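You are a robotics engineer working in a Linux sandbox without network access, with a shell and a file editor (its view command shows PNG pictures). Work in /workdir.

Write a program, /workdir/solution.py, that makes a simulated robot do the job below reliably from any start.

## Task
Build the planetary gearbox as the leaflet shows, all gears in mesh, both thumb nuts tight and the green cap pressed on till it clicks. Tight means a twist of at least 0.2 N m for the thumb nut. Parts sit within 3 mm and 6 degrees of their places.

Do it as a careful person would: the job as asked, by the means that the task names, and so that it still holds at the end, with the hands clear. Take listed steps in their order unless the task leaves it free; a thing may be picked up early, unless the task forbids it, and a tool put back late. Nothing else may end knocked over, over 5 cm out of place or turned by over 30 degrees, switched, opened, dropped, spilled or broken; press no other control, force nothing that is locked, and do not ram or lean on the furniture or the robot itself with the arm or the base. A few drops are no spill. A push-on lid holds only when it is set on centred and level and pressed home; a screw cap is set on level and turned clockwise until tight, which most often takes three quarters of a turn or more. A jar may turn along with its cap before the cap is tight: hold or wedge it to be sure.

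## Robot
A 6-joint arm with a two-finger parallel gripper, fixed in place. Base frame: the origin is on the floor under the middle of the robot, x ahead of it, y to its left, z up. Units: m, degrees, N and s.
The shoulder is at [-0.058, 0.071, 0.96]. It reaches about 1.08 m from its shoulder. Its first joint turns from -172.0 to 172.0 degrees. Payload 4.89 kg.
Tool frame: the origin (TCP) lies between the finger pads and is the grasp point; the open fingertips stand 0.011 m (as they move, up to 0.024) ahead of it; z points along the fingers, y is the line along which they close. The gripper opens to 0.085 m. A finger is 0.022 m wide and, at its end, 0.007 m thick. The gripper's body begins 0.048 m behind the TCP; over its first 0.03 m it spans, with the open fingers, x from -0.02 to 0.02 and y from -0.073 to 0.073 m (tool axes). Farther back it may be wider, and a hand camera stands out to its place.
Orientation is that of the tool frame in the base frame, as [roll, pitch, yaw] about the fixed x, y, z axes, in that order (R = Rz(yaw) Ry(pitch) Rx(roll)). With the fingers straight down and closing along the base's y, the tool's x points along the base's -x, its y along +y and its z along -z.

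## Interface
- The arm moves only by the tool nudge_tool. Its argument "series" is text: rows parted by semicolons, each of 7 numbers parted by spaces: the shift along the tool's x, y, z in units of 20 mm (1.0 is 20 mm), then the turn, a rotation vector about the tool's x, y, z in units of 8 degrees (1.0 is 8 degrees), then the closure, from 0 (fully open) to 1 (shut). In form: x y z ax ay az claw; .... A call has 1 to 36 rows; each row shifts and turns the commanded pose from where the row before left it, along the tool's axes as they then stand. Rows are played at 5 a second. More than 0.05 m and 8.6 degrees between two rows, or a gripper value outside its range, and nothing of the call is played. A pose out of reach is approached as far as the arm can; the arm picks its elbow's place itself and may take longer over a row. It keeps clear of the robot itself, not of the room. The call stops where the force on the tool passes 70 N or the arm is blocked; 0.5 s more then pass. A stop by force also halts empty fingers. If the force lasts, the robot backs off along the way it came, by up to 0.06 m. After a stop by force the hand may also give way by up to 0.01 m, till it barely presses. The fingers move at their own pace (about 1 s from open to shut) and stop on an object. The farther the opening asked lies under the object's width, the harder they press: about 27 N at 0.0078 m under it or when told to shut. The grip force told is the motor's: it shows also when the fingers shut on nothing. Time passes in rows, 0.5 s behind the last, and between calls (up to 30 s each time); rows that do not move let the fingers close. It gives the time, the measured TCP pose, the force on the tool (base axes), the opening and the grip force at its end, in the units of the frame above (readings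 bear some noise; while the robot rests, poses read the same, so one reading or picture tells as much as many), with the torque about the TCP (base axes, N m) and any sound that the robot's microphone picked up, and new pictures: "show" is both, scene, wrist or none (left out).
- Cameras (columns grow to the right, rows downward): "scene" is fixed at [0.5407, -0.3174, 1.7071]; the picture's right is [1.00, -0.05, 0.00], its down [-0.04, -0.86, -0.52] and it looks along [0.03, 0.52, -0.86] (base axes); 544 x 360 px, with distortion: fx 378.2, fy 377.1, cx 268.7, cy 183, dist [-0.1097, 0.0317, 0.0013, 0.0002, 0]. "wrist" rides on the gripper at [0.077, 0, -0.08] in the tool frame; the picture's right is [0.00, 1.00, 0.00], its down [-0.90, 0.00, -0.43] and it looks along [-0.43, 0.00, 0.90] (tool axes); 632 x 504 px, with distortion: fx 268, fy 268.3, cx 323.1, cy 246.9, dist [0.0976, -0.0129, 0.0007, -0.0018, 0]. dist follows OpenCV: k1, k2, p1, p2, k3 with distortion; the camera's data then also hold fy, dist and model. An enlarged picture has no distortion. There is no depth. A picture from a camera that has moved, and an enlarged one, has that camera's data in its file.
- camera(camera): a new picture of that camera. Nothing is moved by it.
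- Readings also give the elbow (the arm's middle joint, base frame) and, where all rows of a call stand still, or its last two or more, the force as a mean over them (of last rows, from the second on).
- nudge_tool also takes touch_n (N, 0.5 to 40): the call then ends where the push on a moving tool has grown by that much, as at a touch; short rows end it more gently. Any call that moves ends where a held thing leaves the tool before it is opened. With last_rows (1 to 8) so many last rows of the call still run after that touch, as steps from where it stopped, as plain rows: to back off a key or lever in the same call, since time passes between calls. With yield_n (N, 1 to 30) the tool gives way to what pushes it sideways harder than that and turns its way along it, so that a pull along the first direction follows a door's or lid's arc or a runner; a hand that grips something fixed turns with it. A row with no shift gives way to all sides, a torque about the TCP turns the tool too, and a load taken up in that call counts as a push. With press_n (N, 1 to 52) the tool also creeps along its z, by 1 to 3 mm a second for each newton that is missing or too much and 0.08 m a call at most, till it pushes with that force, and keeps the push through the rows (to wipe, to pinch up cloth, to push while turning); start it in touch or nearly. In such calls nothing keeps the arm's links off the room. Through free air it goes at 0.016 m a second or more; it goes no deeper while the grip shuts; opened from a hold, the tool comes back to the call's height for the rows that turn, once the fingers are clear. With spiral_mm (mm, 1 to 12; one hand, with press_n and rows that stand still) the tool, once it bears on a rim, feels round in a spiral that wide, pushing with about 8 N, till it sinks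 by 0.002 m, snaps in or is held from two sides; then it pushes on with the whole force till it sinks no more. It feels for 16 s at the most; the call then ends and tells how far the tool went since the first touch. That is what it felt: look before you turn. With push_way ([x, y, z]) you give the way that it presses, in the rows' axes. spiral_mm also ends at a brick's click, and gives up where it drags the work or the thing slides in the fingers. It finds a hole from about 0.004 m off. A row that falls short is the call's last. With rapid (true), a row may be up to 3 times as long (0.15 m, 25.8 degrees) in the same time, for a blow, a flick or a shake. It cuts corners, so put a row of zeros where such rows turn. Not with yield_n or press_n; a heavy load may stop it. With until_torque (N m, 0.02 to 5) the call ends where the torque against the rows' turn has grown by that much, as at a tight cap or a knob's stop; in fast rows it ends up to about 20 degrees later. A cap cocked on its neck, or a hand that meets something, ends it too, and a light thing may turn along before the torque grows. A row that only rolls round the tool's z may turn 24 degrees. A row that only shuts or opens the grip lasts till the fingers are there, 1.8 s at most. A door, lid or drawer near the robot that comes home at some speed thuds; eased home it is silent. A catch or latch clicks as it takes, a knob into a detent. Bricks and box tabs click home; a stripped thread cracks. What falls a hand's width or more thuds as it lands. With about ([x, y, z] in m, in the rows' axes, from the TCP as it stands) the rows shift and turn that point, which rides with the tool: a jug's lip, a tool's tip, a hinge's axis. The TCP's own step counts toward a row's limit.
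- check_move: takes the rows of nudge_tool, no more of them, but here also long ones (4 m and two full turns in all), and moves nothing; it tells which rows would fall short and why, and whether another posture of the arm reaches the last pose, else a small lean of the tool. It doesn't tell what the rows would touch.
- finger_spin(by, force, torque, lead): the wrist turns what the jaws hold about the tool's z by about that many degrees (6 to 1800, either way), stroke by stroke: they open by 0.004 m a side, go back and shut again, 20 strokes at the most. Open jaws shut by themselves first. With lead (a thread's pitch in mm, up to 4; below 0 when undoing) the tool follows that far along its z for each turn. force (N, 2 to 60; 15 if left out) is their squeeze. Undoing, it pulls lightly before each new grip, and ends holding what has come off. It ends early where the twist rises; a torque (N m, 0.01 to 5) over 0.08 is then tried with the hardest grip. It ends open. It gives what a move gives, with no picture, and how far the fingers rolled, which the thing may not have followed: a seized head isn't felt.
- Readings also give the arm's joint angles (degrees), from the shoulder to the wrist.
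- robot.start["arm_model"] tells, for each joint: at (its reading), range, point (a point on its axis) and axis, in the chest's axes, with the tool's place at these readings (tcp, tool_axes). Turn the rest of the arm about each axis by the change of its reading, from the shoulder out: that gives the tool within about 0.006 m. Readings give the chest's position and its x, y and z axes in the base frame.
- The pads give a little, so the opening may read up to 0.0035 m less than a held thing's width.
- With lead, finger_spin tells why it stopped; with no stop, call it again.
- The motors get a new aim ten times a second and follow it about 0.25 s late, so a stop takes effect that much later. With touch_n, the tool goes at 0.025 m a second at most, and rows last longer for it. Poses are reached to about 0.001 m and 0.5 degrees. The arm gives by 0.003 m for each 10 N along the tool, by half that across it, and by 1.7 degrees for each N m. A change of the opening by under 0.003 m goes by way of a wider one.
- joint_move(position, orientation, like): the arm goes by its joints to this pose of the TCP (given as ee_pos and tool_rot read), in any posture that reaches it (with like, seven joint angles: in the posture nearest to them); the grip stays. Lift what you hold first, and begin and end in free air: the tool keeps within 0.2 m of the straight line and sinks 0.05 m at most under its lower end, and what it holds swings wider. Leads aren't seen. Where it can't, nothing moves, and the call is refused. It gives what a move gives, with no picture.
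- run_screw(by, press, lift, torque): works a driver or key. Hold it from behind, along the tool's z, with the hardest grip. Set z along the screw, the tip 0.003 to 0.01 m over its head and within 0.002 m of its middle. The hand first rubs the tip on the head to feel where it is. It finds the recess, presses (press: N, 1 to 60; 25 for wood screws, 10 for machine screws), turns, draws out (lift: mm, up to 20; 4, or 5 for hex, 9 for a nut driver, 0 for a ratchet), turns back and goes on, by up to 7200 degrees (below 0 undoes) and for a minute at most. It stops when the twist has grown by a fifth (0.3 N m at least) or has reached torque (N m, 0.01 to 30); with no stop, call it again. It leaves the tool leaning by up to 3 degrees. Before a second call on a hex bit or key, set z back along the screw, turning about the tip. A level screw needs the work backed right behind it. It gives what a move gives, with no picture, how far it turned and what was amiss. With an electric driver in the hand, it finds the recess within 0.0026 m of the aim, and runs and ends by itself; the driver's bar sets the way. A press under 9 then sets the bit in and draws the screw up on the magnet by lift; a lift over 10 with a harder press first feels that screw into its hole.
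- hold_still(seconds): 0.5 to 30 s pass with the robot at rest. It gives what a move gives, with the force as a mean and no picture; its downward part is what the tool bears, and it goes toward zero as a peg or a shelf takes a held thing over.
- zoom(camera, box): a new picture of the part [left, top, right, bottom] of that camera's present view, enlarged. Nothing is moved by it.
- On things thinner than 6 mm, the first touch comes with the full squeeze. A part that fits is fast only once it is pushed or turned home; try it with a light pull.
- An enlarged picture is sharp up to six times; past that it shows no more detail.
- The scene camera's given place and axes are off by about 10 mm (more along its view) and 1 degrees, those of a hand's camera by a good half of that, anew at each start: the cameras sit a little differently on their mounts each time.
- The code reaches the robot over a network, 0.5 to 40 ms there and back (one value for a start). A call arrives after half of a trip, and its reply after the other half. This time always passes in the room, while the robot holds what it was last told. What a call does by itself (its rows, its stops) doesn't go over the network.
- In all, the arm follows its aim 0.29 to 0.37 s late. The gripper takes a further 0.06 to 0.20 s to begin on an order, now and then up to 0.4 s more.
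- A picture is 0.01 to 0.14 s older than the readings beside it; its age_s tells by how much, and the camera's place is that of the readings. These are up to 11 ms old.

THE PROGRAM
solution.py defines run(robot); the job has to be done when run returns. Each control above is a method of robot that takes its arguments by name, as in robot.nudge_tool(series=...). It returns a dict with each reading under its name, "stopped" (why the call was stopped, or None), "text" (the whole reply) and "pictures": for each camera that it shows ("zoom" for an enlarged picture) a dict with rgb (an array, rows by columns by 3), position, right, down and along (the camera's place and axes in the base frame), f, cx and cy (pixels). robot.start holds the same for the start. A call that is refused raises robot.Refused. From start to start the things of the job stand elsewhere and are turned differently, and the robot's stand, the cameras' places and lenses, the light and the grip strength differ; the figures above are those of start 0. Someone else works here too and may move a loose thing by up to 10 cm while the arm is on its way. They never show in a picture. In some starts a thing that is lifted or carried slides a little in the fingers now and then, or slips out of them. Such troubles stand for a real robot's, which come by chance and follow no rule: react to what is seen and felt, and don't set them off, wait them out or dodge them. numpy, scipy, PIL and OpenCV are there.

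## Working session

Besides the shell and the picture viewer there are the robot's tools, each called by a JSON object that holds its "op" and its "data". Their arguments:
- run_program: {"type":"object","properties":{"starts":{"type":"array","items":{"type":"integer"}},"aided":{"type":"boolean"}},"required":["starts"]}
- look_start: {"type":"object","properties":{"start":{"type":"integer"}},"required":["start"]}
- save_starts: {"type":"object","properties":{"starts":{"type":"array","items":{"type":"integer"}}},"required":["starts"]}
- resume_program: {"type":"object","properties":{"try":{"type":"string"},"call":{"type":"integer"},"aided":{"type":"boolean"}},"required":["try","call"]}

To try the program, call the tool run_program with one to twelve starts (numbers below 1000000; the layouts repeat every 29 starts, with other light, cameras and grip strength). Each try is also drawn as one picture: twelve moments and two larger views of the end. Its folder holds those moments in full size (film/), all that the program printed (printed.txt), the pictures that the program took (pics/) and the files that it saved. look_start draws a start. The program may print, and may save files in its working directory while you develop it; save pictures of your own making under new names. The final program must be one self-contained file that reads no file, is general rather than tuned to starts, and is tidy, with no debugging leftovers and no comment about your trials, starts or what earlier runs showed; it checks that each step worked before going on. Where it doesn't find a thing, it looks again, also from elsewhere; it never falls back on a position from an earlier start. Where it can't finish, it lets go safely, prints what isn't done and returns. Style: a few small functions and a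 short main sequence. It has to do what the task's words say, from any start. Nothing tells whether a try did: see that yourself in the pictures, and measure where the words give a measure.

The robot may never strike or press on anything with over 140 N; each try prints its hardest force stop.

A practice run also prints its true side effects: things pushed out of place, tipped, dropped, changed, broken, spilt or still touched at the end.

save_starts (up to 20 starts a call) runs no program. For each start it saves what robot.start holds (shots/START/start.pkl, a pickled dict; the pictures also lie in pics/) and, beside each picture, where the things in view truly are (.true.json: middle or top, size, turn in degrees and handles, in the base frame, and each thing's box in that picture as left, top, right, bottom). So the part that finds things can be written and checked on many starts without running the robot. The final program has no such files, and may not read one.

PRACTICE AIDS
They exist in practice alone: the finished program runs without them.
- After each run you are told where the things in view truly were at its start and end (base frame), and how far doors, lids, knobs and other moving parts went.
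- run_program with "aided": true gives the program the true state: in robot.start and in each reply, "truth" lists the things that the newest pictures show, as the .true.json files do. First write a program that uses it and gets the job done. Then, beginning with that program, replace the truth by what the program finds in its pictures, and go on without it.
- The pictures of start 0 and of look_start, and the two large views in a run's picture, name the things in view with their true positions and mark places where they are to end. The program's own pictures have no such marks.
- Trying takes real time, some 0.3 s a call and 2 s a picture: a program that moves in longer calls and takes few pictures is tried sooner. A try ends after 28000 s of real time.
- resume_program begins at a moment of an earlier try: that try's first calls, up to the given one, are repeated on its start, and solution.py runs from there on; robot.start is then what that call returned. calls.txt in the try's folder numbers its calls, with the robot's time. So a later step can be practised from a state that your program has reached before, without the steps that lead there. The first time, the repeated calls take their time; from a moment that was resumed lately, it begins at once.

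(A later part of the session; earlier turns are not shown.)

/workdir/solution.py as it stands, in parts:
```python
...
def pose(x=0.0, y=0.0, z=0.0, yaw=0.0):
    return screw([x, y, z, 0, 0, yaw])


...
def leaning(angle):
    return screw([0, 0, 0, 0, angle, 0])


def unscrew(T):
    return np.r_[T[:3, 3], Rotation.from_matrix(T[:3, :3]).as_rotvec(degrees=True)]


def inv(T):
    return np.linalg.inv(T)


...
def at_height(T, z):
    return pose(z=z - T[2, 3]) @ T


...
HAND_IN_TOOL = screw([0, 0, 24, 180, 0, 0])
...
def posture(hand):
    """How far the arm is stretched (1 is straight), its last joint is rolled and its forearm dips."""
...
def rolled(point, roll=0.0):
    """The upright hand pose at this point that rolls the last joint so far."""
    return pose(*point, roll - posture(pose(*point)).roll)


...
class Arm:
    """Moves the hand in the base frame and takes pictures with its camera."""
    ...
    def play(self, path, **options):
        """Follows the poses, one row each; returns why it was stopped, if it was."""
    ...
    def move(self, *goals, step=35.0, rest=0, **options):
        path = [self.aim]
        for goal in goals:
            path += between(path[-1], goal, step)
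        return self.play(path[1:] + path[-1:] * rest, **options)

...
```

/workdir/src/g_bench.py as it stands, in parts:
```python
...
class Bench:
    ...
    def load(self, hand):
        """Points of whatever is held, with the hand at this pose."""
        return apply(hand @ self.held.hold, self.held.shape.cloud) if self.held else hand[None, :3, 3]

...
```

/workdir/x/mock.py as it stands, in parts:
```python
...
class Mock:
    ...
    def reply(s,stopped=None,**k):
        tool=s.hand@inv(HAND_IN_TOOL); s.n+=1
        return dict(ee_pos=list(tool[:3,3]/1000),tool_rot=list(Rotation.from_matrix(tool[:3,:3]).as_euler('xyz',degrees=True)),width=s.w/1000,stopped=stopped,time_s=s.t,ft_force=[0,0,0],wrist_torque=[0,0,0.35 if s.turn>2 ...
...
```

```bash
cd /workdir && cat src/b_shape.py src/c_parts.py src/d_view.py src/f_find.py
```

```text
# ---------------------------------------------------------------- shapes

def disc(radius, x=0.0, y=0.0, sides=36, phase=0.0):
    angles = np.radians(phase + np.arange(sides) * 360 / sides)
    return np.c_[x + radius * np.cos(angles), y + radius * np.sin(angles)]


def bar(*stations):
    """Outline that is symmetric about the x axis, from (x, half width) pairs."""
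    side = np.array(stations, float)
    return np.r_[side * [1, -1], side[::-1]]


def around(count, outline, low, high, phase=0.0):
    """Copies of a prism, spread evenly about the z axis."""
    return [(outline @ pose(yaw=phase + k * 360 / count)[:2, :2].T, low, high) for k in range(count)]


class Shape:
    """A union of upright prisms (outline, low, high), less holes that go right through.

    It looks the same after a turn by period (0 if it is round). Its edges are sampled at the
    given spacing, leaving out those within the radius vague.
    """

    def __init__(self, prisms, holes=(), period=360.0, spacing=0.7, vague=0.0):
        self.period = period
        self.corners = np.vstack([np.c_[o, np.full(len(o), z)] for o, *ends in prisms for z in ends])
        self.radius = np.hypot(*self.corners[:, :2].T).max()
        self.height = self.corners[:, 2].max()
        self.middle = np.array([0, 0, self.height / 2])
        self._rasterise(prisms, holes)
        walls = list(prisms)
        for hole in holes:
            beside = self._cell(hole[0] + 0.5 * unit(hole[0] - hole.mean(0)))
            walls.append((hole[::-1], self.low[beside], self.high[beside]))
        edges = np.concatenate([self._edge_samples(*wall, spacing) for wall in walls])
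        point, _, one, other = edges.transpose(1, 0, 2)
        buried = self.holds(point + 0.4 * one - 0.2 * other) | self.holds(point + 0.4 * other - 0.2 * one)
        self.edges = edges[~buried & self.holds(point - 0.2 * (one + other)) & (np.hypot(*point.T[:2]) >= vague)]
        self.cloud = point[np.unique(np.rint(point / 4), axis=0, return_index=True)[1]]

    def _cell(self, points):
        index = np.clip(np.rint((points[..., :2] + self.radius + 1) * 10), 0, len(self.low) - 1).astype(int)
        return index[..., 1], index[..., 0]

    def _rasterise(self, prisms, holes):
        size = int(20 * (self.radius + 1)) + 1
        self.low = np.full((size, size), np.inf, np.float32)
        self.high = -self.low
        for outline, low, high in list(prisms) + [(hole, None, None) for hole in holes]:
            corners = np.rint((outline + self.radius + 1) * 160).astype(np.int32)
            inside = cv2.fillPoly(np.zeros((size, size), np.uint8), [corners], 1, shift=4) > 0
            self.low[inside] = np.inf if low is None else np.minimum(self.low[inside], low)
            self.high[inside] = -np.inf if low is None else np.maximum(self.high[inside], high)

    @staticmethod
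    def _edge_samples(outline, low, high, spacing):
        """Rows of (point, direction, normal of one face, normal of the other face)."""
        up = np.array([0.0, 0.0, 1.0])
        corners = np.c_[outline, np.zeros(len(outline))]
        sides = np.roll(corners, -1, 0) - corners
        normals = unit(np.cross(sides, up))
        rows = []
        for corner, side, normal, before in zip(corners, sides, normals, np.roll(normals, 1, 0)):
            count = max(1, round(np.linalg.norm(side) / spacing))
            for share in (np.arange(count) + 0.5) / count:
                rows.append([corner + share * side + high * up, unit(side), normal, up])
                rows.append([corner + share * side + low * up, unit(side), normal, -up])
            if np.cross(before, normal)[2] > 0:
                rows += [[corner + z * up, up, normal, before] for z in np.arange(low + spacing / 2, high, spacing)]
        return np.array(rows)

    def holds(self, points):
        cell = self._cell(points)
        return (points[..., 2] > self.low[cell]) & (points[..., 2] < self.high[cell])

    def hides(self, points, eye):
        """Which of the points this shape hides from the eye, all in its own frame."""
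        rays = unit(eye - points)
        reach = np.hypot(self.radius, self.height / 2)
        nearest = ((self.middle - points) * rays).sum(1)
        steps = np.maximum(nearest - reach, 0.3)[:, None] + 2 * reach * np.linspace(0, 1, 48) ** 1.5
        return self.holds(points[:, None] + steps[..., None] * rays[:, None]).any(1)

    def seen_edges(self, eye):
        """Edge samples that show from the eye: outlines, and rims whose two faces both show."""
        point, way, one, other = self.edges.transpose(1, 0, 2)
        first, second = (((eye - point) * normal).sum(1) > 0 for normal in (one, other))
        edges = self.edges[(first != second) | (first & second & (way[:, 2] == 0))]
        return edges[~self.hides(edges[:, 0] + 0.2 * (edges[:, 2] + edges[:, 3]), eye)]


def gear_prisms():
    tooth = bar((11.5, 1.9), (14, 1.95), (15.5, 1.55), (17.2, 0.45))
    return [(disc(12), 0, 11.2)] + around(12, tooth, 1.9, 9.7)


def hexagon(across_flats):
    return disc(across_flats / np.sqrt(3), sides=6, phase=30)


SHAPES = {
    "base": Shape([(bar((-87.7, 57.7), (87.7, 57.7)), 10.65, 11.1), (disc(12.1), 11.1, 15.5), (disc(7.8), 15.5, 21.9),
                   (disc(3.9), 21.9, 89.2), (disc(1.8), 90.5, 91)]
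                  + around(2, disc(2.9, 70), 11.1, 68) + around(2, disc(2, 70), 68.8, 69.3), [], 180, 1.5),
    "carrier": Shape([(disc(14.7, sides=12), 0, 8)] + around(3, bar((10, 9), (30, 9)), 0, 8, 90)
                     + around(3, disc(8.9, 30), 0, 8, 90) + around(3, disc(4, 30), 8, 25.6, 90)
                     + around(3, disc(2.3, 30, sides=18), 27.7, 28.3, 90), [hexagon(16.6)], 120, 1),
    "short spacer": Shape([(disc(9, sides=72), 0, 11)], [disc(3.3)], 0),
    "long spacer": Shape([(disc(9, sides=72), 0, 18)], [disc(3.3)], 0),
    "ring": Shape([(disc(55, sides=180), 0, 11)] + around(2, bar((50, 7.45), (70, 7.45)), 0, 11)
                  + around(2, disc(10, 70, sides=60), 0, 11),
                  [disc(43), disc(3.25, 70), disc(3.25, -70)], 180, 2, vague=50),
    "planet": Shape(gear_prisms() + [(disc(8.5, sides=72), 11.2, 20.3)], [disc(4.25)], 30),
    "sun": Shape(gear_prisms() + [(disc(11.5), 11.2, 21.2), (hexagon(16), 21.2, 28.8)], [disc(4.25)], 60),
    "nut": Shape([(disc(8), 0, 4.1), (disc(12.8, sides=12), 4.1, 14.2)], [disc(3.5)], 30),
    "crank": Shape([(disc(14.1), 0, 8), (bar((-28, 9), (-9, 9)), 0, 8), (disc(9, -28), 0, 8),
                    (bar((9, 7), (37.5, 7)), 0, 8), (disc(7, 37.5), 0, 8), (disc(5.8, 37.5), 8, 29)],
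                   [hexagon(16.6)], 360, 1),
    "cap": Shape([(disc(11, sides=72), 0, 12), (disc(4.2), -0.3, 0)], [], 0),
}
FINGER = Shape([(bar((-12, 4.5), (12, 4.5)), 0, 60), (bar((-15, 12), (15, 12)) + [0, 12], 18, 75)], spacing=20)


def round_grips(width, height, step=15, phase=0, x=0.0, dislike=0.0):
    return [(pose(x, 0, height, yaw), width, dislike) for yaw in range(phase, 360, step)]


# Ways to hold each part: the hand's pose on it, the width there and how much that way is disliked.
GRIPS = {
    "carrier": [(pose(yaw=arm) @ pose(28, 0, 1.5, yaw), 18, dislike)
                for arm in (90, 210, 330) for yaw, dislike in ((180, 0), (0, 25))],
    "short spacer": round_grips(18, 2),
    "long spacer": round_grips(18, 5),
    "ring": [(pose(yaw=ear) @ pose(70, 0, 1.5, 180 + yaw), 20, abs(yaw) / 2)
             for ear in (0, 180) for yaw in (-20, 0, 20)]
            + [(pose(yaw=side + yaw) @ pose(48.5, 0, 1.5, way), 12.5, 20 + abs(yaw) / 2)
               for side in (90, 270) for yaw in range(-50, 51, 10) for way in (90, 270)],
    "planet": round_grips(17, 12.7) + round_grips(33.5, 2.5, 30, 15, dislike=60),
    "sun": round_grips(16, 22.5, 60, 30) + round_grips(23, 13, dislike=40) + round_grips(33.5, 2.5, 30, 15, dislike=70),
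    "nut": round_grips(25.5, 4.5, 30, 15),
    "crank": [(pose(-23, 0, 1.5), 18, 0), (pose(-23, 0, 1.5, 180), 18, 25)] + round_grips(11.6, 12, x=37.5, dislike=40),
    "cap": round_grips(22, 2.5),
}

# Ways in which each part may lie other than upright: its tilt and the direction of the side that is down.
RESTS = {
    "carrier": [(90, 30), (106, 30), (180, 0)],
    "short spacer": [(90, 0)],
    "long spacer": [(90, 0)],
    "ring": [],
    "planet": [(90, 15), (128, 15), (180, 0)],
    "sun": [(113, 15), (113, 45), (180, 0)],
    "nut": [(42, 15), (90, 15), (180, 0)],
    "crank": [(90, 79), (90, -79), (122, 97), (122, -97), (163, 180)],
    "cap": [(90, 0), (180, 0)],
}
ON_POSTS = "short spacer", "long spacer", "ring"

# How far over its seat a part may stand before it is fastened.
LEFT_PROUD = {"nut": 8.0, "cap": 3.5}


# ---------------------------------------------------------------- fitting shapes to pictures

def even_grain(rgb):
    """The picture on a scale where its grain is alike in light and shade."""
    return 20 * np.sqrt(rgb.astype(np.float32) + 10)


class View:
    """An undistorted picture with its camera's pose and the (shape, pose) pairs that block it."""

    def __init__(self, picture, camera, blockers=()):
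        self.rgb = np.ascontiguousarray(picture["rgb"])
        self.f, self.centre = picture["f"], np.array([picture["cx"], picture["cy"]])
        self.size = np.array(self.rgb.shape[1::-1])
        self.camera, self.blockers = camera, list(blockers)
        self.smooth = cv2.GaussianBlur(even_grain(self.rgb), (0, 0), 1.0)
        self.slopes = [cv2.Sobel(self.smooth, -1, dx, 1 - dx) / 8 for dx in (1, 0)]

    def project(self, points, camera=None):
        local = apply(inv(self.camera if camera is None else camera), points)
        return local[..., :2] / local[..., 2:] * self.f + self.centre

    def shows(self, pixels):
        return ((pixels > 3) & (pixels < self.size - 4)).all(-1)

    def rays(self, pixels):
        return unit((pixels - self.centre) / self.f @ self.camera[:3, :2].T + self.camera[:3, 2])

    def on_level(self, pixels, z):
        """Where the rays of these pixels meet the height z."""
        rays = self.rays(pixels)
        return self.camera[:3, 3] + rays * (z - self.camera[2, 3]) / rays[..., 2:]

    def scale(self, T):
        """Pixels to the millimetre at this pose."""
        return self.f / apply(inv(self.camera), T[:3, 3])[2]

    def clutter(self, points):
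        """How much the colour varies over these points."""
        pixels = self.project(points).astype(np.float32)
        colours = cv2.remap(self.smooth, pixels[None], None, cv2.INTER_LINEAR, borderMode=cv2.BORDER_REPLICATE)[0]
        plane = np.c_[points[:, :2] - points[0, :2], np.ones(len(points))]
        return np.linalg.norm((colours - plane @ np.linalg.lstsq(plane, colours, rcond=None)[0]).std(0))

    def outline(self, shape, T):
        """The shape's visible edge points, with their pixels and outward normals in the picture."""
        eye = self.camera[:3, 3]
        edges = shape.seen_edges(apply(inv(T), eye))
        for other, where in self.blockers:
            edges = edges[~other.hides(apply(inv(where) @ T, edges[:, 0]), apply(inv(where), eye))]
        point, way, one, other = edges.transpose(1, 0, 2)
        pixels, ahead, outside = (self.project(apply(T, point + 0.1 * d)) for d in (0, way, one + other))
        normals = unit(ahead - pixels)[:, ::-1] * [1, -1]
        normals *= np.sign(((outside - pixels) * normals).sum(1))[:, None]
        keep = self.shows(pixels) & (np.linalg.norm(ahead - pixels, axis=1) > 0.03 * self.scale(T))
        return point[keep], pixels[keep], normals[keep]

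    def find_edges(self, pixels, normals, reach):
        """How far along each normal the likeliest edge lies, and how clear it is (0 to 1)."""
        steps = np.arange(-reach - 1, reach + 1.01, 0.5)
        where = (pixels[:, None] + steps[:, None] * normals[:, None]).astype(np.float32)
        dx, dy = (cv2.remap(slope, where, None, cv2.INTER_CUBIC) for slope in self.slopes)
        nx, ny = normals.T[:, :, None, None]
        slope = np.linalg.norm(dx * nx + dy * ny, axis=2)
        clean = np.maximum(slope - 1.5 * np.linalg.norm(dy * nx - dx * ny, axis=2), 0)[:, 1:-1]
        left, here, right = slope[:, :-2], slope[:, 1:-1], slope[:, 2:]
        clean *= (here >= left) & (here > right)
        best = np.arange(len(pixels)), (np.sqrt(clean) * np.exp(-(steps[1:-1] / reach) ** 2)).argmax(1)
        bend = np.maximum(2 * here[best] - left[best] - right[best], 1e-6)
        offsets = steps[1:-1][best[1]] + np.clip(0.25 * (right[best] - left[best]) / bend, -0.25, 0.25)
        return offsets, clean[best] ** 2 / (clean[best] ** 2 + 1.5 ** 2)

    def match(self, shape, T, reach):
        """Edge points of the shape, the pixels where they are seen, normals and weights."""
        points, pixels, normals = self.outline(shape, T)
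        if not len(points):
            return points, pixels, normals, np.zeros(0)
        offsets, weights = self.find_edges(pixels, normals, reach)
        return points, pixels + offsets[:, None] * normals, normals, weights

    def misfit(self, match, T, camera=None):
        points, pixels, normals, _ = match
        return ((self.project(apply(T, points), camera) - pixels) * normals).sum(1)

    def support(self, shape, T):
        """The share of the shape's edges that the picture bears out."""
        slack = max(1.0, 0.2 * self.scale(T))
        match = self.match(shape, T, 2 * slack)
        if len(match[0]) < 20:
            return 0.0
        return np.mean(match[3] * np.exp(-0.5 * (self.misfit(match, T) / slack) ** 2))


FLAT, STANDING, UPRIGHT = ((50, 50, z, 0, 0, 50) for z in (0, 3, 50))
LYING, FREE = (50, 50, 3, 15, 15, 50), (50,) * 6


def refine(views, shape, T, freedom=UPRIGHT, reach=1.5):
    """Draws the shape onto the nearby edges; freedom is the expected error of each coordinate."""
    spread = np.array(freedom, float)
    axes = np.flatnonzero(spread)
    moved = np.zeros(len(axes))
    for share in (1, 1, 0.6, 0.35, 0.2, 0):
        rows, errors = [np.diag(3 / spread[axes])], [3 * moved / spread[axes]]
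        if not shape.period:
            rows.append(30 * np.r_[0, 0, 0, T[:3, 2]][None, axes])
            errors.append([0.0])
        for view in views:
            pixels = np.clip(share * reach * view.scale(T), 2.5, 40)
            match = view.match(shape, T, pixels)
            error = view.misfit(match, T)
            weight = np.sqrt(match[3] / (1 + (3 * error / pixels) ** 2))
            slopes = [view.misfit(match, nudged(T, 0.01 * np.eye(6)[k])) - error for k in axes]
            rows.append(100 * np.array(slopes).T * weight[:, None])
            errors.append(error * weight)
        step = np.zeros(6)
        step[axes] = np.linalg.lstsq(np.vstack(rows), -np.concatenate(errors), rcond=None)[0]
        moved += step[axes]
        T = nudged(T, step)
    return T, np.mean([view.support(shape, T) for view in views])


def edge_field(rgb):
    """Edge directions of a picture as doubled angles, so that clutter cancels."""
    dx, dy = (cv2.Scharr(even_grain(rgb), -1, k, 1 - k) / 32 for k in (1, 0))
    field = np.dstack([(dx * dx - dy * dy).sum(2), (2 * dx * dy).sum(2)])
    size = np.sqrt(np.linalg.norm(field, axis=2, keepdims=True))
    return cv2.GaussianBlur(field / (size * (size + 12) + 1e-6), (0, 0), 0.7)


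def correlate(field, pixels, normals, span):
    """How well an outline agrees with the edge field at each shift of up to span pixels."""
    cells = np.rint(pixels).astype(int)
    corner, size = cells.min(0), np.ptp(cells, axis=0) + 1
    stencil = np.zeros((size[1], size[0], 2), np.float32)
    nx, ny = normals.T
    np.add.at(stencil, tuple((cells - corner).T[::-1]), np.c_[nx * nx - ny * ny, 2 * nx * ny] / len(cells))
    window = cv2.warpAffine(field, np.c_[np.eye(2), span - corner], tuple(int(s) for s in size + 2 * span))
    return cv2.matchTemplate(window, stencil, cv2.TM_CCORR)


def search(view, shape, guesses, within, freedom=UPRIGHT):
    """The best fit of the shape that is turned like one of the guesses and lies near it."""
    grain = max(shape.radius / 45, 0.4)
    shrink = min(1.0, 1 / (grain * view.scale(guesses[0])))
    field = edge_field(cv2.resize(view.rgb, None, fx=shrink, fy=shrink, interpolation=cv2.INTER_AREA))
    span = int(within * view.scale(guesses[0]) * shrink) + 1
    found = []
    for T in guesses:
        _, pixels, normals = view.outline(shape, T)
        if len(pixels) < 20:
            continue
        _, score, _, place = cv2.minMaxLoc(correlate(field, (pixels + 0.5) * shrink - 0.5, normals, span))
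        middle = apply(T, shape.middle)
        seen = view.on_level(view.project(middle) + (np.array(place) - span) / shrink, middle[2])
        found.append((score, pose(*(seen - middle)) @ T))
    found.sort(key=lambda item: -item[0])
    fits = [refine([view], shape, T, freedom, 3 * grain) for _, T in found[:3]]
    return max(fits, key=lambda fit: fit[1], default=(guesses[0], 0.0))


def turns(shape, T):
    """The pose T at every distinct turn of the shape about the vertical through its middle."""
    period, step = (shape.period or 1, 5) if abs(T[2, 2]) > 0.99 else (360, 12)
    pivot = pose(*apply(T, shape.middle))
    return [pivot @ pose(yaw=yaw) @ inv(pivot) @ T for yaw in np.arange(0, period, step * min(1, 40 / shape.radius))]


# ---------------------------------------------------------------- finding things

# Height of each part's plainest face, and the ranges of its hue, saturation and brightness.
LOOKS = {
    "base": (11.1, (-20, 160), (0, 100), (0, 255)),
    "carrier": (8, (95, 120), (90, 255), (0, 255)),
    "short spacer": (11, (-20, 160), (0, 80), (140, 255)),
    "long spacer": (18, (-20, 160), (0, 80), (0, 135)),
    "ring": (11, (-20, 160), (0, 70), (0, 225)),
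    "planet": (20.3, (5, 16), (85, 255), (0, 255)),
    "sun": (21.2, (17, 35), (100, 255), (0, 255)),
    "nut": (14.2, (15, 35), (75, 255), (0, 255)),
    "crank": (8, (-10, 6), (85, 255), (0, 255)),
    "cap": (12, (50, 90), (70, 255), (0, 255)),
}


def has_colour(name, rgb):
    hsv = cv2.cvtColor(rgb, cv2.COLOR_RGB2HSV).astype(int)
    hsv[..., 0] = (hsv[..., 0] + 20) % 180 - 20
    low, high = np.transpose(LOOKS[name][1:])
    return ((hsv >= low) & (hsv <= high)).all(-1)


def looks_like(view, name, T):
    """Whether the picture has the part's colour where the part would be."""
    _, pixels, normals = view.outline(SHAPES[name], T)
    inside = (pixels - 1.2 * view.scale(T) * normals).astype(np.float32)
    return len(pixels) > 20 and has_colour(name, cv2.remap(view.rgb, inside[None], None, cv2.INTER_NEAREST)).mean() > 0.3


def sightings(view, name, table):
    """Poses, with their support, of the upright parts of one kind that a wide picture shows."""
    shape = SHAPES[name]
    rim = shape.edges[(shape.edges[:, 0, 2] == LOOKS[name][0]) & (shape.edges[:, 3, 2] > 0)]
    points, normals = rim[:, 0], rim[:, 2]
    grain = max(1.0, shape.radius / 35)
    span = int(300 / grain)
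    middle = view.on_level(view.size / 2, table + points[0, 2])
    corners = np.float32(view.size * [[0, 0], [1, 0], [1, 1], [0, 1]])
    level = np.float32((view.on_level(corners, middle[2]) - middle)[:, :2] / grain + span)
    field = edge_field(cv2.warpPerspective(view.rgb, cv2.getPerspectiveTransform(corners, level), (2 * span, 2 * span)))
    poses = turns(shape, np.eye(4))
    scores = np.array([correlate(field, apply(T, points)[:, :2] / grain + span, apply(T, normals)[:, :2], span)
                       for T in poses])
    best = scores.max(0)
    peaks = np.argwhere((best > 0.25) & (best == cv2.dilate(best, np.ones((31, 31)))))
    for row, column in peaks:
        T = pose(*middle[:2] + grain * np.array([column - span, row - span]), table) @ poses[scores[:, row, column].argmax()]
        if view.shows(view.project(apply(T, points))).mean() > 0.85 and looks_like(view, name, T):
            yield search(view, shape, turns(shape, T) if shape.period < 90 else [T], 3, STANDING)


def patches(view, name, table):
    """Places that stand out from their surroundings and have the part's colour and about its size."""
    shape = SHAPES[name]
    odd = np.linalg.norm(view.smooth - even_grain(cv2.medianBlur(view.rgb, 81)), axis=2) > 35
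    mask = cv2.morphologyEx(np.uint8(odd & has_colour(name, view.rgb)), cv2.MORPH_OPEN, np.ones((5, 5)))
    for contour in cv2.findContours(mask, cv2.RETR_LIST, cv2.CHAIN_APPROX_NONE)[0]:
        centre, radius = cv2.minEnclosingCircle(contour)
        T = pose(*view.on_level(np.array(centre), table + shape.height / 2) - shape.middle)
        if 0.6 < radius / view.scale(T) / np.hypot(shape.radius, shape.height / 2) < 1.4:
            yield T


def resting_poses(shape, tilt, side, place):
    """The shape lying over this place with that tilt and that side down, at every turn."""
    lying = leaning(tilt) @ pose(yaw=-side) @ pose(*-shape.middle)
    return turns(shape, pose(*place) @ pose(z=-apply(lying, shape.corners)[:, 2].min()) @ lying)


def evidence(views, shape, T):
    """How many of the shape's edges the pictures bear out, less those that they lack."""
    return sum((view.support(shape, T) - 0.45) * len(view.outline(shape, T)[0]) for view in views)


def stereo_points(one, other):
    """The places of the marks that both pictures show."""
    sift = cv2.SIFT_create(contrastThreshold=0.02)
    (marks, looks), (more, more_looks) = (sift.detectAndCompute(view.rgb, None) for view in (one, other))
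    pairs = np.array([(marks[best.queryIdx].pt, more[best.trainIdx].pt)
                      for best, second in cv2.BFMatcher().knnMatch(looks, more_looks, k=2)
                      if best.distance < 0.7 * second.distance]).reshape(-1, 2, 2)
    first, second = one.rays(pairs[:, 0]), other.rays(pairs[:, 1])
    shift, across = other.camera[:3, 3] - one.camera[:3, 3], np.cross(first, second)
    depth = (np.cross(shift, second) * across).sum(1) / ((across ** 2).sum(1) + 1e-12)
    return (one.camera[:3, 3] + depth[:, None] * first)[(abs(unit(across) @ shift) < 2) & (depth > 100)]


def standing_sheet(points, table, centre):
    """The leaflet among these points: its pose (origin at its foot, x along it, z up it) and its width."""
    points = points[(points[:, 2] > table + 30) & (np.linalg.norm(points - centre, axis=1) < 650)]
    if len(points) < 30:
        raise Trouble("the leaflet is not in view")
    trios = points[np.random.default_rng(0).integers(len(points), size=(400, 3))]
    normals = unit(np.cross(trios[:, 1] - trios[:, 0], trios[:, 2] - trios[:, 0]))
    near = abs(((points - trios[:, :1]) * normals[:, None]).sum(2)) < 5
    sheet = points[near[(near.sum(1) * (abs(abs(normals[:, 2]) - 0.45) < 0.35)).argmax()]]
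    middle = sheet.mean(0)
    back = np.linalg.svd(sheet - middle, full_matrices=False)[2][2]
    back *= -np.sign(back[2])
    along = unit(np.cross(back, [0, 0, 1]))
    up = np.cross(along, back)
    ends = np.percentile((sheet - middle) @ along, [0.5, 99.5])
    T = pose(*middle + along * ends.mean() + up * (table - middle[2]) / up[2])
    T[:3, :3] = np.c_[along, back, up]
    return T, np.ptp(ends) + 50


def true_mount(views, mount, base):
    """The camera's mount and the base's pose that best explain pictures from many sides."""
    shape, hands = SHAPES["base"], [view.camera @ inv(mount) for view in views]
    fits = [search(view, shape, [base], 20, FREE)[0] for view in views]
    for reach in (4, 2.5):
        matches = [view.match(shape, T, reach) for view, T in zip(views, fits)]

        def errors(change):
            T = base @ pose(*change[6:])
            return np.concatenate([view.misfit(match, T, hand @ mount @ screw(change[:6])) * np.sqrt(match[3])
                                   for view, match, hand in zip(views, matches, hands)])

        change = least_squares(errors, np.zeros(10), loss="soft_l1", f_scale=0.5).x
        mount, base = mount @ screw(change[:6]), base @ pose(*change[6:])
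        fits = [base] * len(views)
        for view, hand in zip(views, hands):
            view.camera = hand @ mount
    return mount, base, [view.support(shape, base) for view in views]
```

```bash
cd /workdir && cat x/dbg.py x/e6.py x/stats.py x/vw.py; sed -n 1,200p x/mock.py; ls runs | tail -12; nproc
```

```text
import pickle as _pk, time as _tm, os as _os, glob as _gl
np.set_printoptions(precision=2,suppress=True,linewidth=200)
cv2.setNumThreads(1)
_S={'arm':None,'t0':_tm.time(),'n':0}
def log(*a):
    t=_S['arm'].reply['time_s'] if _S['arm'] else 0
    with open('log.txt','a') as f: print(f"[{t:6.1f} c{_S['n']}]",*[round(float(x),2) if isinstance(x,(float,np.floating)) else x for x in a],file=f)
class _Rob:
    def __init__(s,r): s._r=r; s.start=r.start; s.Refused=r.Refused
    def __getattr__(s,k):
        f=getattr(s._r,k)
        def g(**kw):
            _S['n']+=1; t0=_tm.time(); r=f(**kw)
            key=k+''.join('+'+o for o in kw if o in('touch_n','press_n','spiral_mm')); e=_S.setdefault('T',{}).setdefault(key,[0,0,0]); e[0]+=1; e[1]+=_tm.time()-t0
            if 'time_s' in r: e[2]+=r['time_s']-_S.get('ts',s.start['time_s']); _S['ts']=r['time_s']
            if k=='zoom':
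                z=dict(r['pictures']['zoom']); z['rgb']=cv2.imencode('.jpg',z['rgb'],[1,97,cv2.IMWRITE_JPEG_SAMPLING_FACTOR,cv2.IMWRITE_JPEG_SAMPLING_FACTOR_444])[1]; a=_S['arm']
                with open('views.pkl','ab') as fo: _pk.dump(dict(n=_S['n'],pic=z,hand=a.hand,mount=a.mount,width=a.width,truth=r.get('truth')),fo)
            if r.get('truth'): _S['truth']=r['truth']
            if r.get('stopped') or r.get('heard'): log('  !',k,(r.get('stopped') or '').split('; the comm')[0],r.get('heard'),r.get('ft_force'))
            return r
        return g
def overlay(view,items,tag):
    im=view.rgb[:,:,::-1].copy()
    for shape,T in items:
        for p in view.outline(shape,T)[1]: cv2.circle(im,tuple(int(round(v*4)) for v in p),3,(255,0,255),-1,cv2.LINE_AA,2)
    cv2.putText(im,f"{_S['n']} {tag}",(5,20),0,0.6,(0,255,255),2)
    cv2.imwrite(f"o{_S['n']:04d}_{tag.replace(' ','_')}.jpg",im)

def times(): log('times',{k:[round(x) for x in v] for k,v in _S.pop('T',{}).items()},'cpu',_tm.process_time())


import traceback as _tb
def _save(bench,k):
    a=bench.arm; r=a.robot; a.robot=None
    def enc(p): return None if p is None else (p.name,p.pose,p.support)
    st=dict(k=k,n=_S['n'],mount=a.mount,lens=a.lens,aim=a.aim,opening=a.opening,table=bench.table,leaflet=bench.leaflet,foot=bench.foot,spots=bench.spots,
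        base=bench.base.pose,loose=[enc(p) for p in bench.loose],fitted=[enc(p) for p in bench.fitted])
    a.robot=r
    _pk.dump(st,open(f'state{k}.pkl','wb')); log('=== step',k,STEPS[k] if k<20 else '', 'real',_tm.time()-_S['t0'],'cpu',_tm.process_time())
def run(robot):
    robot=_Rob(robot); k0=0
    try:
        if robot.start['time_s']>1:
            st=_pk.load(open(RESUME,'rb')); robot.start.setdefault('pictures',{})['wrist']=st['lens']
            bench=Bench(robot); a=_S['arm']=bench.arm; a.mount,a.aim,a.opening=st['mount'],st['aim'],st['opening']
            bench.table,bench.leaflet,bench.foot=st['table'],st['leaflet'],st['foot']; bench.base=Part('base',st['base']); bench.spots=st.get('spots',[])
            bench.loose=[Part(*p) for p in st['loose']]; bench.fitted=[Part(*p) for p in st['fitted']]; k0=st['k']; _S['n']=st['n']
        else:
            bench=Bench(robot); _S['arm']=bench.arm
            calibrate(bench); bench.spots=bare_spots(bench,survey(bench))
            for n in GRIPS: log(n,*[f"{p.support:.2f}{p.pose[:3,3].round().astype(int)}" for p in sorted(bench.loose,key=lambda p:-p.support) if p.name==n])
            log('spots',len(bench.spots),np.array(bench.spots[:4])[:,:2].round().tolist())
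        for k in range(k0,UPTO+1):
            bench.arm.play([bench.arm.aim]); _save(bench,k)
            if k<UPTO: fit(bench,STEPS[k])
        if 'experiment' in globals(): experiment(bench)
        print('done')
    except Exception as e:
        log('FAILED',_tb.format_exc()); print('FAILED',repr(e))
    withdraw(bench); times()
import sys,re,glob,collections,numpy as np
np.set_printoptions(precision=2,suppress=True,linewidth=200)
D=collections.defaultdict(list); odd=[]
num=lambda s:[float(x) for x in re.findall(r'-?\d+\.?\d*',s)]
for f in sorted(sum([glob.glob(f'/workdir/runs/{a}*/log.txt') for a in sys.argv[1:]],[])):
    step=None; run=f.split('/')[-2]
    for l in open(f):
        if not l.startswith('['): continue
        head,b=l.split(']',1); b=re.sub(r' +',' ',b.strip())
        if b.startswith('=== step'): m=re.search(r"\('([a-z ]+)', \d+, (\d+)",b); step=m and m[1]+m[2]; continue
        if b.startswith('examine'):
            s=float(re.search(r' 0:([\d.]+)',b)[1])
            if s>0.35: D[step,'exam'].append(s)
        elif b.startswith('second'): v=num(b); D[step,'2nd'].append(v[6])
        elif b.startswith('hold'):
            v=num(b); D[step,'hold'].append(v[6])
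            if max(map(abs,v[:3]))>1.5 or max(map(abs,v[3:5]))>3: odd.append((run,head,step,b))
        elif b.startswith('base there'): D[step,'there'].append(num(b)[0])
        elif b.startswith('base'):
            v=num(b); D[step,'base'].append(v[6])
            if max(map(abs,v[:6]))>1.2: odd.append((run,head,step,b))
        elif b.startswith('seen'):
            v=num(b); own=step.startswith(b[5:9]); D[step,'seen' if own else 'carr'].append(v[6])
            if max(map(abs,v[:2]))>1.2 or abs(v[2])>2.2 or max(map(abs,v[3:5]))>3 or (abs(v[5])>4 and b[5:8] not in('nut','cap','sho','lon')): odd.append((run,head,step,b))
        elif b.startswith('lowered'):
            v=num(b)
            if v[2]>1.5 and 'nut' not in step: odd.append((run,head,step,b))
        elif b.startswith('pressed'):
            v=num(b)
            if abs(v[2])>1.5 or step[:4] not in('shor','long','ring'): odd.append((run,head,step,b))
        elif b.startswith(('TROUBLE','LOST','FAILED','BASE','SHORT')) or 'left the tool' in b: odd.append((run,head,step,b))
for st in dict.fromkeys(k[0] for k in D):
    print(f'{st:15}',*[f"{k} {min(D[st,k]):.2f}/{np.median(D[st,k]):.2f}" for k in('exam','2nd','hold','there','base','seen','carr') if D.get((st,k))],sep='  ')
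for o in odd: print(o[0][4:],o[1].split()[-1],o[2],o[3][:130])
import glob,pickle,sys,time,json
for f in sorted(glob.glob('/workdir/src/[a-z]_*.py')): exec(open(f).read())
np.set_printoptions(precision=2,suppress=True,linewidth=200)
def views(run):
    out={}
    with open(glob.glob(f'/workdir/runs/{run}*')[0]+'/views.pkl','rb') as f:
        while True:
            try: d=pickle.load(f)
            except EOFError: return out
            d['pic']['rgb']=cv2.imdecode(d['pic']['rgb'],1); out[d['n']]=d
import glob,pickle,sys,time,os
for f in sorted(glob.glob('/workdir/src/[a-z]_*.py')):
    exec(compile(open(f).read().replace("self.period = period\n","self.period = period; self.prisms=prisms; self.holes=holes\n"),f,'exec'))
np.set_printoptions(precision=2,suppress=True,linewidth=200); cv2.setNumThreads(1)
def log(*a): print(*[round(float(x),2) if isinstance(x,(float,np.floating)) else x for x in a],flush=True)
def overlay(view,items,tag):
    im=view.rgb[:,:,::-1].copy()
    for shape,T in items:
        for p in view.outline(shape,T)[1]: cv2.circle(im,tuple(int(round(v*4)) for v in p),3,(255,0,255),-1,cv2.LINE_AA,2)
    cv2.imwrite('/workdir/v/mock_'+tag.replace(' ','_')+'.png',im)
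COL={'base':(150,148,140),'carrier':(40,100,180),'short spacer':(225,222,215),'long spacer':(60,60,62),'ring':(125,125,125),'planet':(220,110,30),'sun':(210,175,30),'nut':(190,145,45),'crank':(200,45,35),'cap':(40,150,70)}
st=pickle.load(open('/workdir/runs/010_start5/state1.pkl','rb'))
class Mock:
    class Refused(Exception): pass
    def __init__(s,things):
        s.things=things; s.hand=st['aim'].copy(); s.w=85.; s.held=None; s.t=0; s.mount=st['mount']; s.turn=0; s.hook=lambda s:None; s.n=0
        s.start=s.reply(); s.start['pictures']={'wrist':st['lens']}
    def reply(s,stopped=None,**k):
        tool=s.hand@inv(HAND_IN_TOOL); s.n+=1
        return dict(ee_pos=list(tool[:3,3]/1000),tool_rot=list(Rotation.from_matrix(tool[:3,:3]).as_euler('xyz',degrees=True)),width=s.w/1000,stopped=stopped,time_s=s.t,ft_force=[0,0,0],wrist_torque=[0,0,0.35 if s.turn>2000 else 0],grip_force=0,text='',**{'joint angles':[0]*7,'mean force':[0,0,0],'fingers rolled':100},**k)
    def rest(s,p):
        if apart(p.pose,s.things[0].pose)<75 and p.pose[2,3]>750: return
        t=tilt_of(p.pose); tilt,side=min([(0,0)]+RESTS[p.name],key=lambda r:abs(r[0]-t)-(20 if r[0]==0 else 0))
        ax=unit(np.cross([0,0,1],p.pose[:3,2])); T=nudged(p.pose,[0,0,0,*ax*(tilt-t)]); p.pose=pose(z=740-apply(T,p.shape.corners)[:,2].min())@T
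        print('   mock: rest',p.name,round(t),'->',tilt)
    def nudge_tool(s,series,**k):
        rows=np.array([[float(v) for v in r.split()] for r in series.split(';')]); assert len(rows)<=36
        for r in rows:
            roll=not r[:5].any()
            assert np.linalg.norm(r[:3])*20<=50 and np.linalg.norm(r[3:6])*8<=(24 if roll else 8.6) and 0<=r[6]<=1,r
        for r in rows:
            s.hand=s.hand@inv(HAND_IN_TOOL)@screw(np.r_[r[:3]*20,r[3:6]*8])@HAND_IN_TOOL; s.t+=0.2; o=85*(1-r[6])
            if posture(s.hand).stretch>1 or abs(posture(s.hand).roll)>175: print('   mock: OUT OF REACH',posture(s.hand))
            if lowest_point(s.hand,s.w)<738.5: print('   mock: TABLE',lowest_point(s.hand,s.w))
            if s.held and o>s.w: p=s.held; s.held=None; s.rest(p)
            if not s.held:
                w0=s.w; s.w=o
                for p in s.things[1:] if o<w0 else []:
                    q=apply(inv(s.hand)@p.pose,np.vstack([p.shape.edges[:,0],p.shape.cloud])); q=q[(abs(q[:,0])<11)&(abs(q[:,1])<w0/2)&(q[:,2]>0)&(q[:,2]<35)]
                    if len(q) and np.ptp(q[:,1])>o: s.held=p; s.w=np.ptp(q[:,1]); p.hold=inv(s.hand)@p.pose
            if s.held:
                s.held.pose=s.hand@s.held.hold
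                if s.held.name=='nut' and 'until_torque' in k:
                    s.turn+=r[5]*8
                    if s.turn>2000: return s.reply('the torque grew')
                elif s.held.pose[2,3]<760: s.turn=0
            why=s.hook(s)
            if why: return s.reply(why)
        if 'spiral_mm' in k and s.held:
            n=s.held.name; z={'short spacer':12,'long spacer':34}.get(n,52 if sum(p.name=='ring' and p.pose[2,3]>755 for p in s.things)>1 else 23)
            s.hand=pose(z=740+z-s.held.pose[2,3])@s.hand; s.held.pose=s.hand@s.held.hold; return s.reply('sank')
        return s.reply(**({'heard':'snap'} if k.get('press_n',0)>10 else {}))
    def joint_move(s,position,orientation,like):
        T=pose(*1000*np.array(position)); T[:3,:3]=Rotation.from_euler('xyz',orientation,degrees=True).as_matrix(); s.hand=T@HAND_IN_TOOL
        if s.held: s.held.pose=s.hand@s.held.hold
        return s.reply()
    def finger_spin(s,**k): s.held=None; s.w=38; s.turn=0; return s.reply('the twist at the wrist rose to the torque asked for')
    def zoom(s,camera,box):
        L=st['lens']; k=632/(box[2]-box[0]); c=(np.array([box[0]+box[2],box[1]+box[3]])/2-[L['cx'],L['cy']])/L['f']; d=1+L['dist'][0]*(c**2).sum()*0.9; c=c/d
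        pic=dict(f=L['f']*k*d,rgb=np.zeros((504,632,3),np.uint8)); pic['cx'],pic['cy']=np.array([316,252])-c*pic['f']
        cam=s.hand@s.mount; im=np.full((504,632,3),(105,135,150),np.uint8); polys=[]
        for p in s.things:
            M=inv(cam)@p.pose; eye=inv(M)[:3,3]; mine=[]
            if M[2,3]<20: continue
            for o,lo,hi in sorted(p.shape.prisms,key=lambda q:-abs(eye[2]-(q[2] if eye[2]>q[1] else q[1]))-1e-3*np.linalg.norm(eye[:2]-q[0].mean(0))):
                for a,b in zip(o,np.roll(o,-1,0)):
                    n=unit(np.array([b[1]-a[1],a[0]-b[0],0]))
                    if n[:2]@(eye[:2]-a)>0: mine.append(([[*a,lo],[*b,lo],[*b,hi],[*a,hi]],0.62+0.15*(p.pose[:3,:3]@n)@[0.7,0.3,1]))
                if eye[2]>hi: mine.append((np.c_[o,np.full(len(o),hi)],0.85+0.15*hi/p.shape.height))
                if eye[2]<lo: mine.append((np.c_[o,np.full(len(o),lo)],0.3 if lo<0 else 1-0.3*lo/p.shape.height))
            for h in p.shape.holes:
                cell=p.shape._cell(h[0]+0.5*unit(h[0]-h.mean(0)))
                if eye[2]>p.shape.high[cell] or eye[2]<0: mine.append((np.c_[h,np.full(len(h),p.shape.high[cell] if eye[2]>0 else 0)],-1 if np.ptp(h)>60 else 0.3))
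            polys.append((p.middle()[2]-(100 if p.name=='base' else 0)-(10 if p.name=='carrier' else 0),p,M,mine))
        for _,p,M,mine in sorted(polys,key=lambda q:q[0]):
            old=im.copy()
            for pts,sh in mine:
                q=apply(M,pts); px=np.rint((q[:,:2]/np.maximum(q[:,2:],5)*pic['f']+[pic['cx'],pic['cy']])*16).clip(-1e6,1e6).astype(np.int32)
                if sh<0: m=cv2.fillPoly(np.zeros((504,632),np.uint8),[px],1,shift=4)>0; im[m]=old[m]
                else: cv2.fillPoly(im,[px],[float(v*sh) for v in COL[p.name]],cv2.LINE_8,4)
        pic['rgb']=np.clip(cv2.GaussianBlur(im,(0,0),0.8)+np.random.normal(0,2,im.shape),0,255).astype(np.uint8)
        return dict(s.reply(),pictures={'zoom':pic})
def setup():
    things=[Part('base',st['base'])]+[Part(n,T) for n,T in st['loose']]+[Part('carrier',pose(560,170,740,20))]
    K=[]
    for p in things:
        if all(apart(p.pose,k.pose)>20 for k in K): K.append(p)
    for p in K: p.pose=at_height(p.pose,740)
    rob=Mock(K); b=Bench(rob); b.arm.mount=st['mount']; b.table,b.leaflet,b.foot=740.,st['leaflet'],st['foot']; b.base=Part('base',K[0].pose.copy())
    return rob,b
if __name__=='__main__':
    rob,b=setup(); print([p.name for p in rob.things]); t=time.time()
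    b.spots=bare_spots(b,survey(b)); print(len(b.loose),len(b.spots),time.time()-t)
    pickle.dump(b.spots,open('/workdir/x/spots.pkl','wb'))
    for step in STEPS: fit(b,step); print('===',step,round(rob.t),round(time.time()-t))
    withdraw(b)
012_start5
013_start5
014_start5
015_start5
016_start0
017_start0
018_start1
018_start14
018_start2
018_start3
018_start4
018_start7
2
```

```bash
cd /workdir && ls runs/018_start4 | grep -v '^o0' | head -40; head -30 runs/018_start4/calls.txt | cut -c1-220; grep -il "short" runs/018_start4/*.txt; cat runs/018_start4/printed.txt | head -20
```

```text
calls.txt
film
film.png
log.txt
pics
printed.txt
solution.py
state0.pkl
views.pkl
1 2.3 s nudge_tool
2 2.3 s zoom
3 5.1 s nudge_tool
4 5.1 s zoom
5 7.1 s nudge_tool
6 7.1 s zoom
7 9.2 s nudge_tool
8 9.2 s zoom
9 13.2 s nudge_tool
10 13.2 s zoom
11 15.9 s nudge_tool
12 15.9 s zoom
13 19.5 s nudge_tool
14 19.5 s zoom
15 22.8 s nudge_tool
16 22.9 s zoom
17 25.6 s nudge_tool
18 25.6 s zoom
19 27.9 s nudge_tool
20 28.0 s zoom
21 30.1 s nudge_tool
22 30.1 s zoom
23 33.1 s nudge_tool
24 33.1 s zoom
25 36.4 s nudge_tool
26 36.4 s zoom
27 40.0 s nudge_tool
28 40.0 s zoom
29 42.7 s nudge_tool
30 42.7 s zoom
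runs/018_start4/log.txt
FAILED error("OpenCV(4.12.0) /io/opencv/modules/imgproc/src/resize.cpp:4211: error: (-215:Assertion failed) inv_scale_x > 0 in function 'resize'\n")
```

```bash
cd /workdir && python3 - <<'E'
import pickle,numpy as np,glob
np.set_printoptions(precision=4,suppress=True,linewidth=200)
for s in (0,4,7,14):
    d=pickle.load(open(f'shots/{s}/start.pkl','rb'))
    print(s,{k:v for k,v in d.items() if k not in('pictures','text','arm_model')})
    m=d['arm_model']
    print(m if s==0 else [ (j['point']) for j in m['joints']] if 'joints' in m else m)
E
```

```text
0 {'stopped': None, 'time_s': 0.0, 'ee_pos': [0.1537, 0.4182, 1.0445], 'tool_rot': [180.0, 0.0, 180.0], 'ft_force': [-0.4, -0.3, 1.2], 'wrist_torque': [0.01, 0.01, -0.01], 'width': 0.0852, 'grip_force': 0.1, 'joint angles': [59.2, -10.0, 0.0, 113.6, 103.6, 90.0, 59.1], 'elbow': [0.0178, -0.0605, 1.3775], 'chest position': [0.0, -0.0001, 0.9599], 'chest axes': [[1.0, 0.0, 0.0], [0.0, 1.0, 0.0], [0.0, 0.0, 1.0]]}
{'at': [59.15, -10.04, 0.0, 113.61, 103.58, 90.0, 59.15], 'range': [[-170.0, 170.0], [-95.0, 112.0], [0.0, 0.0], [2.0, 164.0], [-66.0, 273.0], [-170.0, 170.0], [-175.0, 175.0]], 'point': [[0.06, 0.0, 0.0], [-0.0585, 0.0708, 0.0], [-0.0585, 0.0708, 0.0], [0.016, -0.06, 0.4185], [0.2114, 0.2671, 0.3265], [0.1023, 0.3322, 0.3265], [0.1536, 0.4181, 0.2265]], 'axis': [[0.0, 0.0, 1.0], [-0.8585, 0.5127, 0.0], [0.0, 0.0, 0.0], [-0.8585, 0.5127, 0.0], [0.8585, -0.5127, 0.0], [-0.5127, -0.8585, -0.0001], [0.0, 0.0001, -1.0]], 'slides': [False, False, False, False, False, False, False], 'tcp': [0.1536, 0.4181, 0.0844], 'tool_axes': [[-1.0, -0.0001, 0.0], [-0.0001, 1.0, 0.0001], [0.0, 0.0001, -1.0]]}
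4 {'stopped': None, 'time_s': 0.0, 'ee_pos': [0.4803, 0.3136, 1.0639], 'tool_rot': [-180.0, -0.1, -180.0], 'ft_force': [0.2, 0.5, 0.4], 'wrist_torque': [0.02, -0.02, -0.02], 'width': 0.0852, 'grip_force': 0.0, 'joint angles': [21.9, 3.1, 0.0, 98.4, 101.5, 89.9, 21.8], 'elbow': [0.0796, 0.0154, 1.3837], 'chest position': [-0.0, -0.0, 0.96], 'chest axes': [[1.0, 0.0002, 0.0], [-0.0002, 1.0, 0.0], [0.0, 0.0, 1.0]]}
{'at': [21.87, 3.09, 0.0, 98.44, 101.49, 89.94, 21.83], 'range': [[-170.0, 170.0], [-95.0, 112.0], [0.0, 0.0], [2.0, 164.0], [-66.0, 273.0], [-170.0, 170.0], [-175.0, 175.0]], 'point': [[0.06, 0.0, 0.0], [0.0086, 0.1281, 0.0], [0.0086, 0.1281, 0.0], [0.0787, 0.015, 0.4244], [0.4351, 0.1581, 0.346], [0.3878, 0.276, 0.346], [0.4805, 0.3133, 0.2459]], 'axis': [[0.0, 0.0, 1.0], [-0.3724, 0.9281, 0.0], [0.0, 0.0, 0.0], [-0.3724, 0.9281, 0.0], [0.3724, -0.9281, 0.0], [-0.9281, -0.3724, 0.0007], [-0.001, 0.0007, -1.0]], 'slides': [False, False, False, False, False, False, False], 'tcp': [0.4804, 0.3134, 0.1039], 'tool_axes': [[-1.0, -0.0006, 0.001], [-0.0006, 1.0, 0.0007], [-0.001, 0.0007, -1.0]]}
7 {'stopped': None, 'time_s': 0.0, 'ee_pos': [0.5142, 0.249, 1.0158], 'tool_rot': [-180.0, 0.0, -180.0], 'ft_force': [0.0, -0.3, -0.1], 'wrist_torque': [0.02, 0.01, 0.0], 'width': 0.0855, 'grip_force': 0.1, 'joint angles': [13.7, 3.9, 0.0, 104.8, 108.8, 90.0, 13.7], 'elbow': [0.0861, 0.0131, 1.3837], 'chest position': [-0.0, 0.0, 0.9599], 'chest axes': [[1.0, 0.0, 0.0], [0.0, 1.0, 0.0], [0.0, 0.0, 1.0]]}
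{'at': [13.74, 3.94, 0.0, 104.81, 108.76, 90.0, 13.74], 'range': [[-170.0, 170.0], [-95.0, 112.0], [0.0, 0.0], [2.0, 164.0], [-66.0, 273.0], [-170.0, 170.0], [-175.0, 175.0]], 'point': [[0.06, 0.0, 0.0], [0.0272, 0.1341, 0.0], [0.0272, 0.1341, 0.0], [0.0867, 0.0137, 0.424], [0.4473, 0.1019, 0.298], [0.4171, 0.2253, 0.298], [0.5143, 0.249, 0.198]], 'axis': [[0.0, 0.0, 1.0], [-0.2375, 0.9714, 0.0], [0.0, 0.0, 0.0], [-0.2375, 0.9714, 0.0], [0.2375, -0.9714, 0.0], [-0.9714, -0.2375, -0.0001], [0.0001, 0.0, -1.0]], 'slides': [False, False, False, False, False, False, False], 'tcp': [0.5143, 0.249, 0.0559], 'tool_axes': [[-1.0, 0.0, -0.0001], [0.0, 1.0, 0.0], [0.0001, 0.0, -1.0]]}
14 {'stopped': None, 'time_s': 0.0, 'ee_pos': [0.4754, -0.3753, 1.0886], 'tool_rot': [180.0, 0.0, 180.0], 'ft_force': [0.4, 0.4, -1.0], 'wrist_torque': [-0.01, -0.02, 0.0], 'width': 0.0853, 'grip_force': 0.0, 'joint angles': [-55.9, 7.4, 0.0, 90.0, 97.4, 90.0, -55.9], 'elbow': [0.0994, -0.0438, 1.3795], 'chest position': [-0.0001, -0.0002, 0.96], 'chest axes': [[1.0, 0.0, 0.0], [0.0, 1.0, 0.0], [0.0, 0.0, 1.0]]}
{'at': [-55.93, 7.45, 0.0, 90.0, 97.44, 90.0, -55.93], 'range': [[-170.0, 170.0], [-95.0, 112.0], [0.0, 0.0], [2.0, 164.0], [-66.0, 273.0], [-170.0, 170.0], [-175.0, 175.0]], 'point': [[0.06, 0.0, 0.0], [0.1743, 0.0773, 0.0], [0.1743, 0.0773, 0.0], [0.0967, -0.0417, 0.4214], [0.3144, -0.3637, 0.3706], [0.4196, -0.2926, 0.3706], [0.4756, -0.3754, 0.2706]], 'axis': [[0.0, 0.0, 1.0], [0.8284, 0.5601, 0.0], [0.0, 0.0, 0.0], [0.8284, 0.5601, 0.0], [-0.8284, -0.5601, 0.0], [-0.5601, 0.8284, 0.0], [0.0, 0.0, -1.0]], 'slides': [False, False, False, False, False, False, False], 'tcp': [0.4756, -0.3754, 0.1286], 'tool_axes': [[-1.0, 0.0, 0.0], [0.0, 1.0, 0.0], [0.0, 0.0, -1.0]]}
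```

```bash
cd /workdir && cat src/[a-e]_*.py > solution.py && cat >> solution.py <<'E'
np.set_printoptions(precision=3,suppress=True,linewidth=200)
def rows_to(arm,*goals):
    rows=[];a=arm.aim
    for g in goals:
        step = unscrew(HAND_IN_TOOL @ inv(a) @ g @ inv(HAND_IN_TOOL)); a=g
        rows.append(" ".join(f"{v:.5f}" for v in (*step[:3] / 20, *step[3:] / 8,0)))
    return ";".join(rows)
def run(robot):
    arm=Arm(robot)
    arm.move(at_height(arm.aim,1150),rolled([480,100,1150]),rest=2)
    r=robot.check_move(series=rows_to(arm,rolled([600,100,1000]))); print({k:v for k,v in r.items() if k!='pictures'})
    r=robot.check_move(series=rows_to(arm,rolled([1200,100,1000]))); print({k:v for k,v in r.items() if k!='pictures'})
    for z in (745,870,1100):
        for roll in (0,90,-90,150):
            r=robot.check_move(series=rows_to(arm,rolled([560,0,z],roll),rolled([200,0,z],roll) if 0 else pose(-360)@rolled([560,0,z],roll)))
            print(z,roll,'IN',r['text'][:420])
        for lean in (0,30):
            r=robot.check_move(series=rows_to(arm,rolled([900,0,z])@leaning(lean),pose(400)@rolled([900,0,z])@leaning(lean)))
            print(z,lean,'OUT',r['text'][:420])
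    g=rolled([1100,100,1200])
    arm.move(rolled([480,100,1200]),g,rest=2); print({k:v for k,v in arm.reply.items() if k!='pictures'},posture(arm.hand))
    arm.aim=arm.hand; h=arm.hand
    arm.play([arm.aim]*3); print(unscrew(inv(h)@arm.hand),arm.reply['text'][:300])
    arm.move(rolled([600,100,1200]),rest=2); print(unscrew(inv(arm.aim)@arm.hand))
    arm.move(rolled([600,100,1100]),pose(-400)@rolled([600,100,1100]),rest=2); print({k:v for k,v in arm.reply.items() if k!='pictures'},posture(arm.hand))
    arm.aim=arm.hand
    arm.move(rolled([600,100,1100]),rest=2); print(unscrew(inv(arm.aim)@arm.hand),arm.reply['text'])
E
```

```text
(no output)
```

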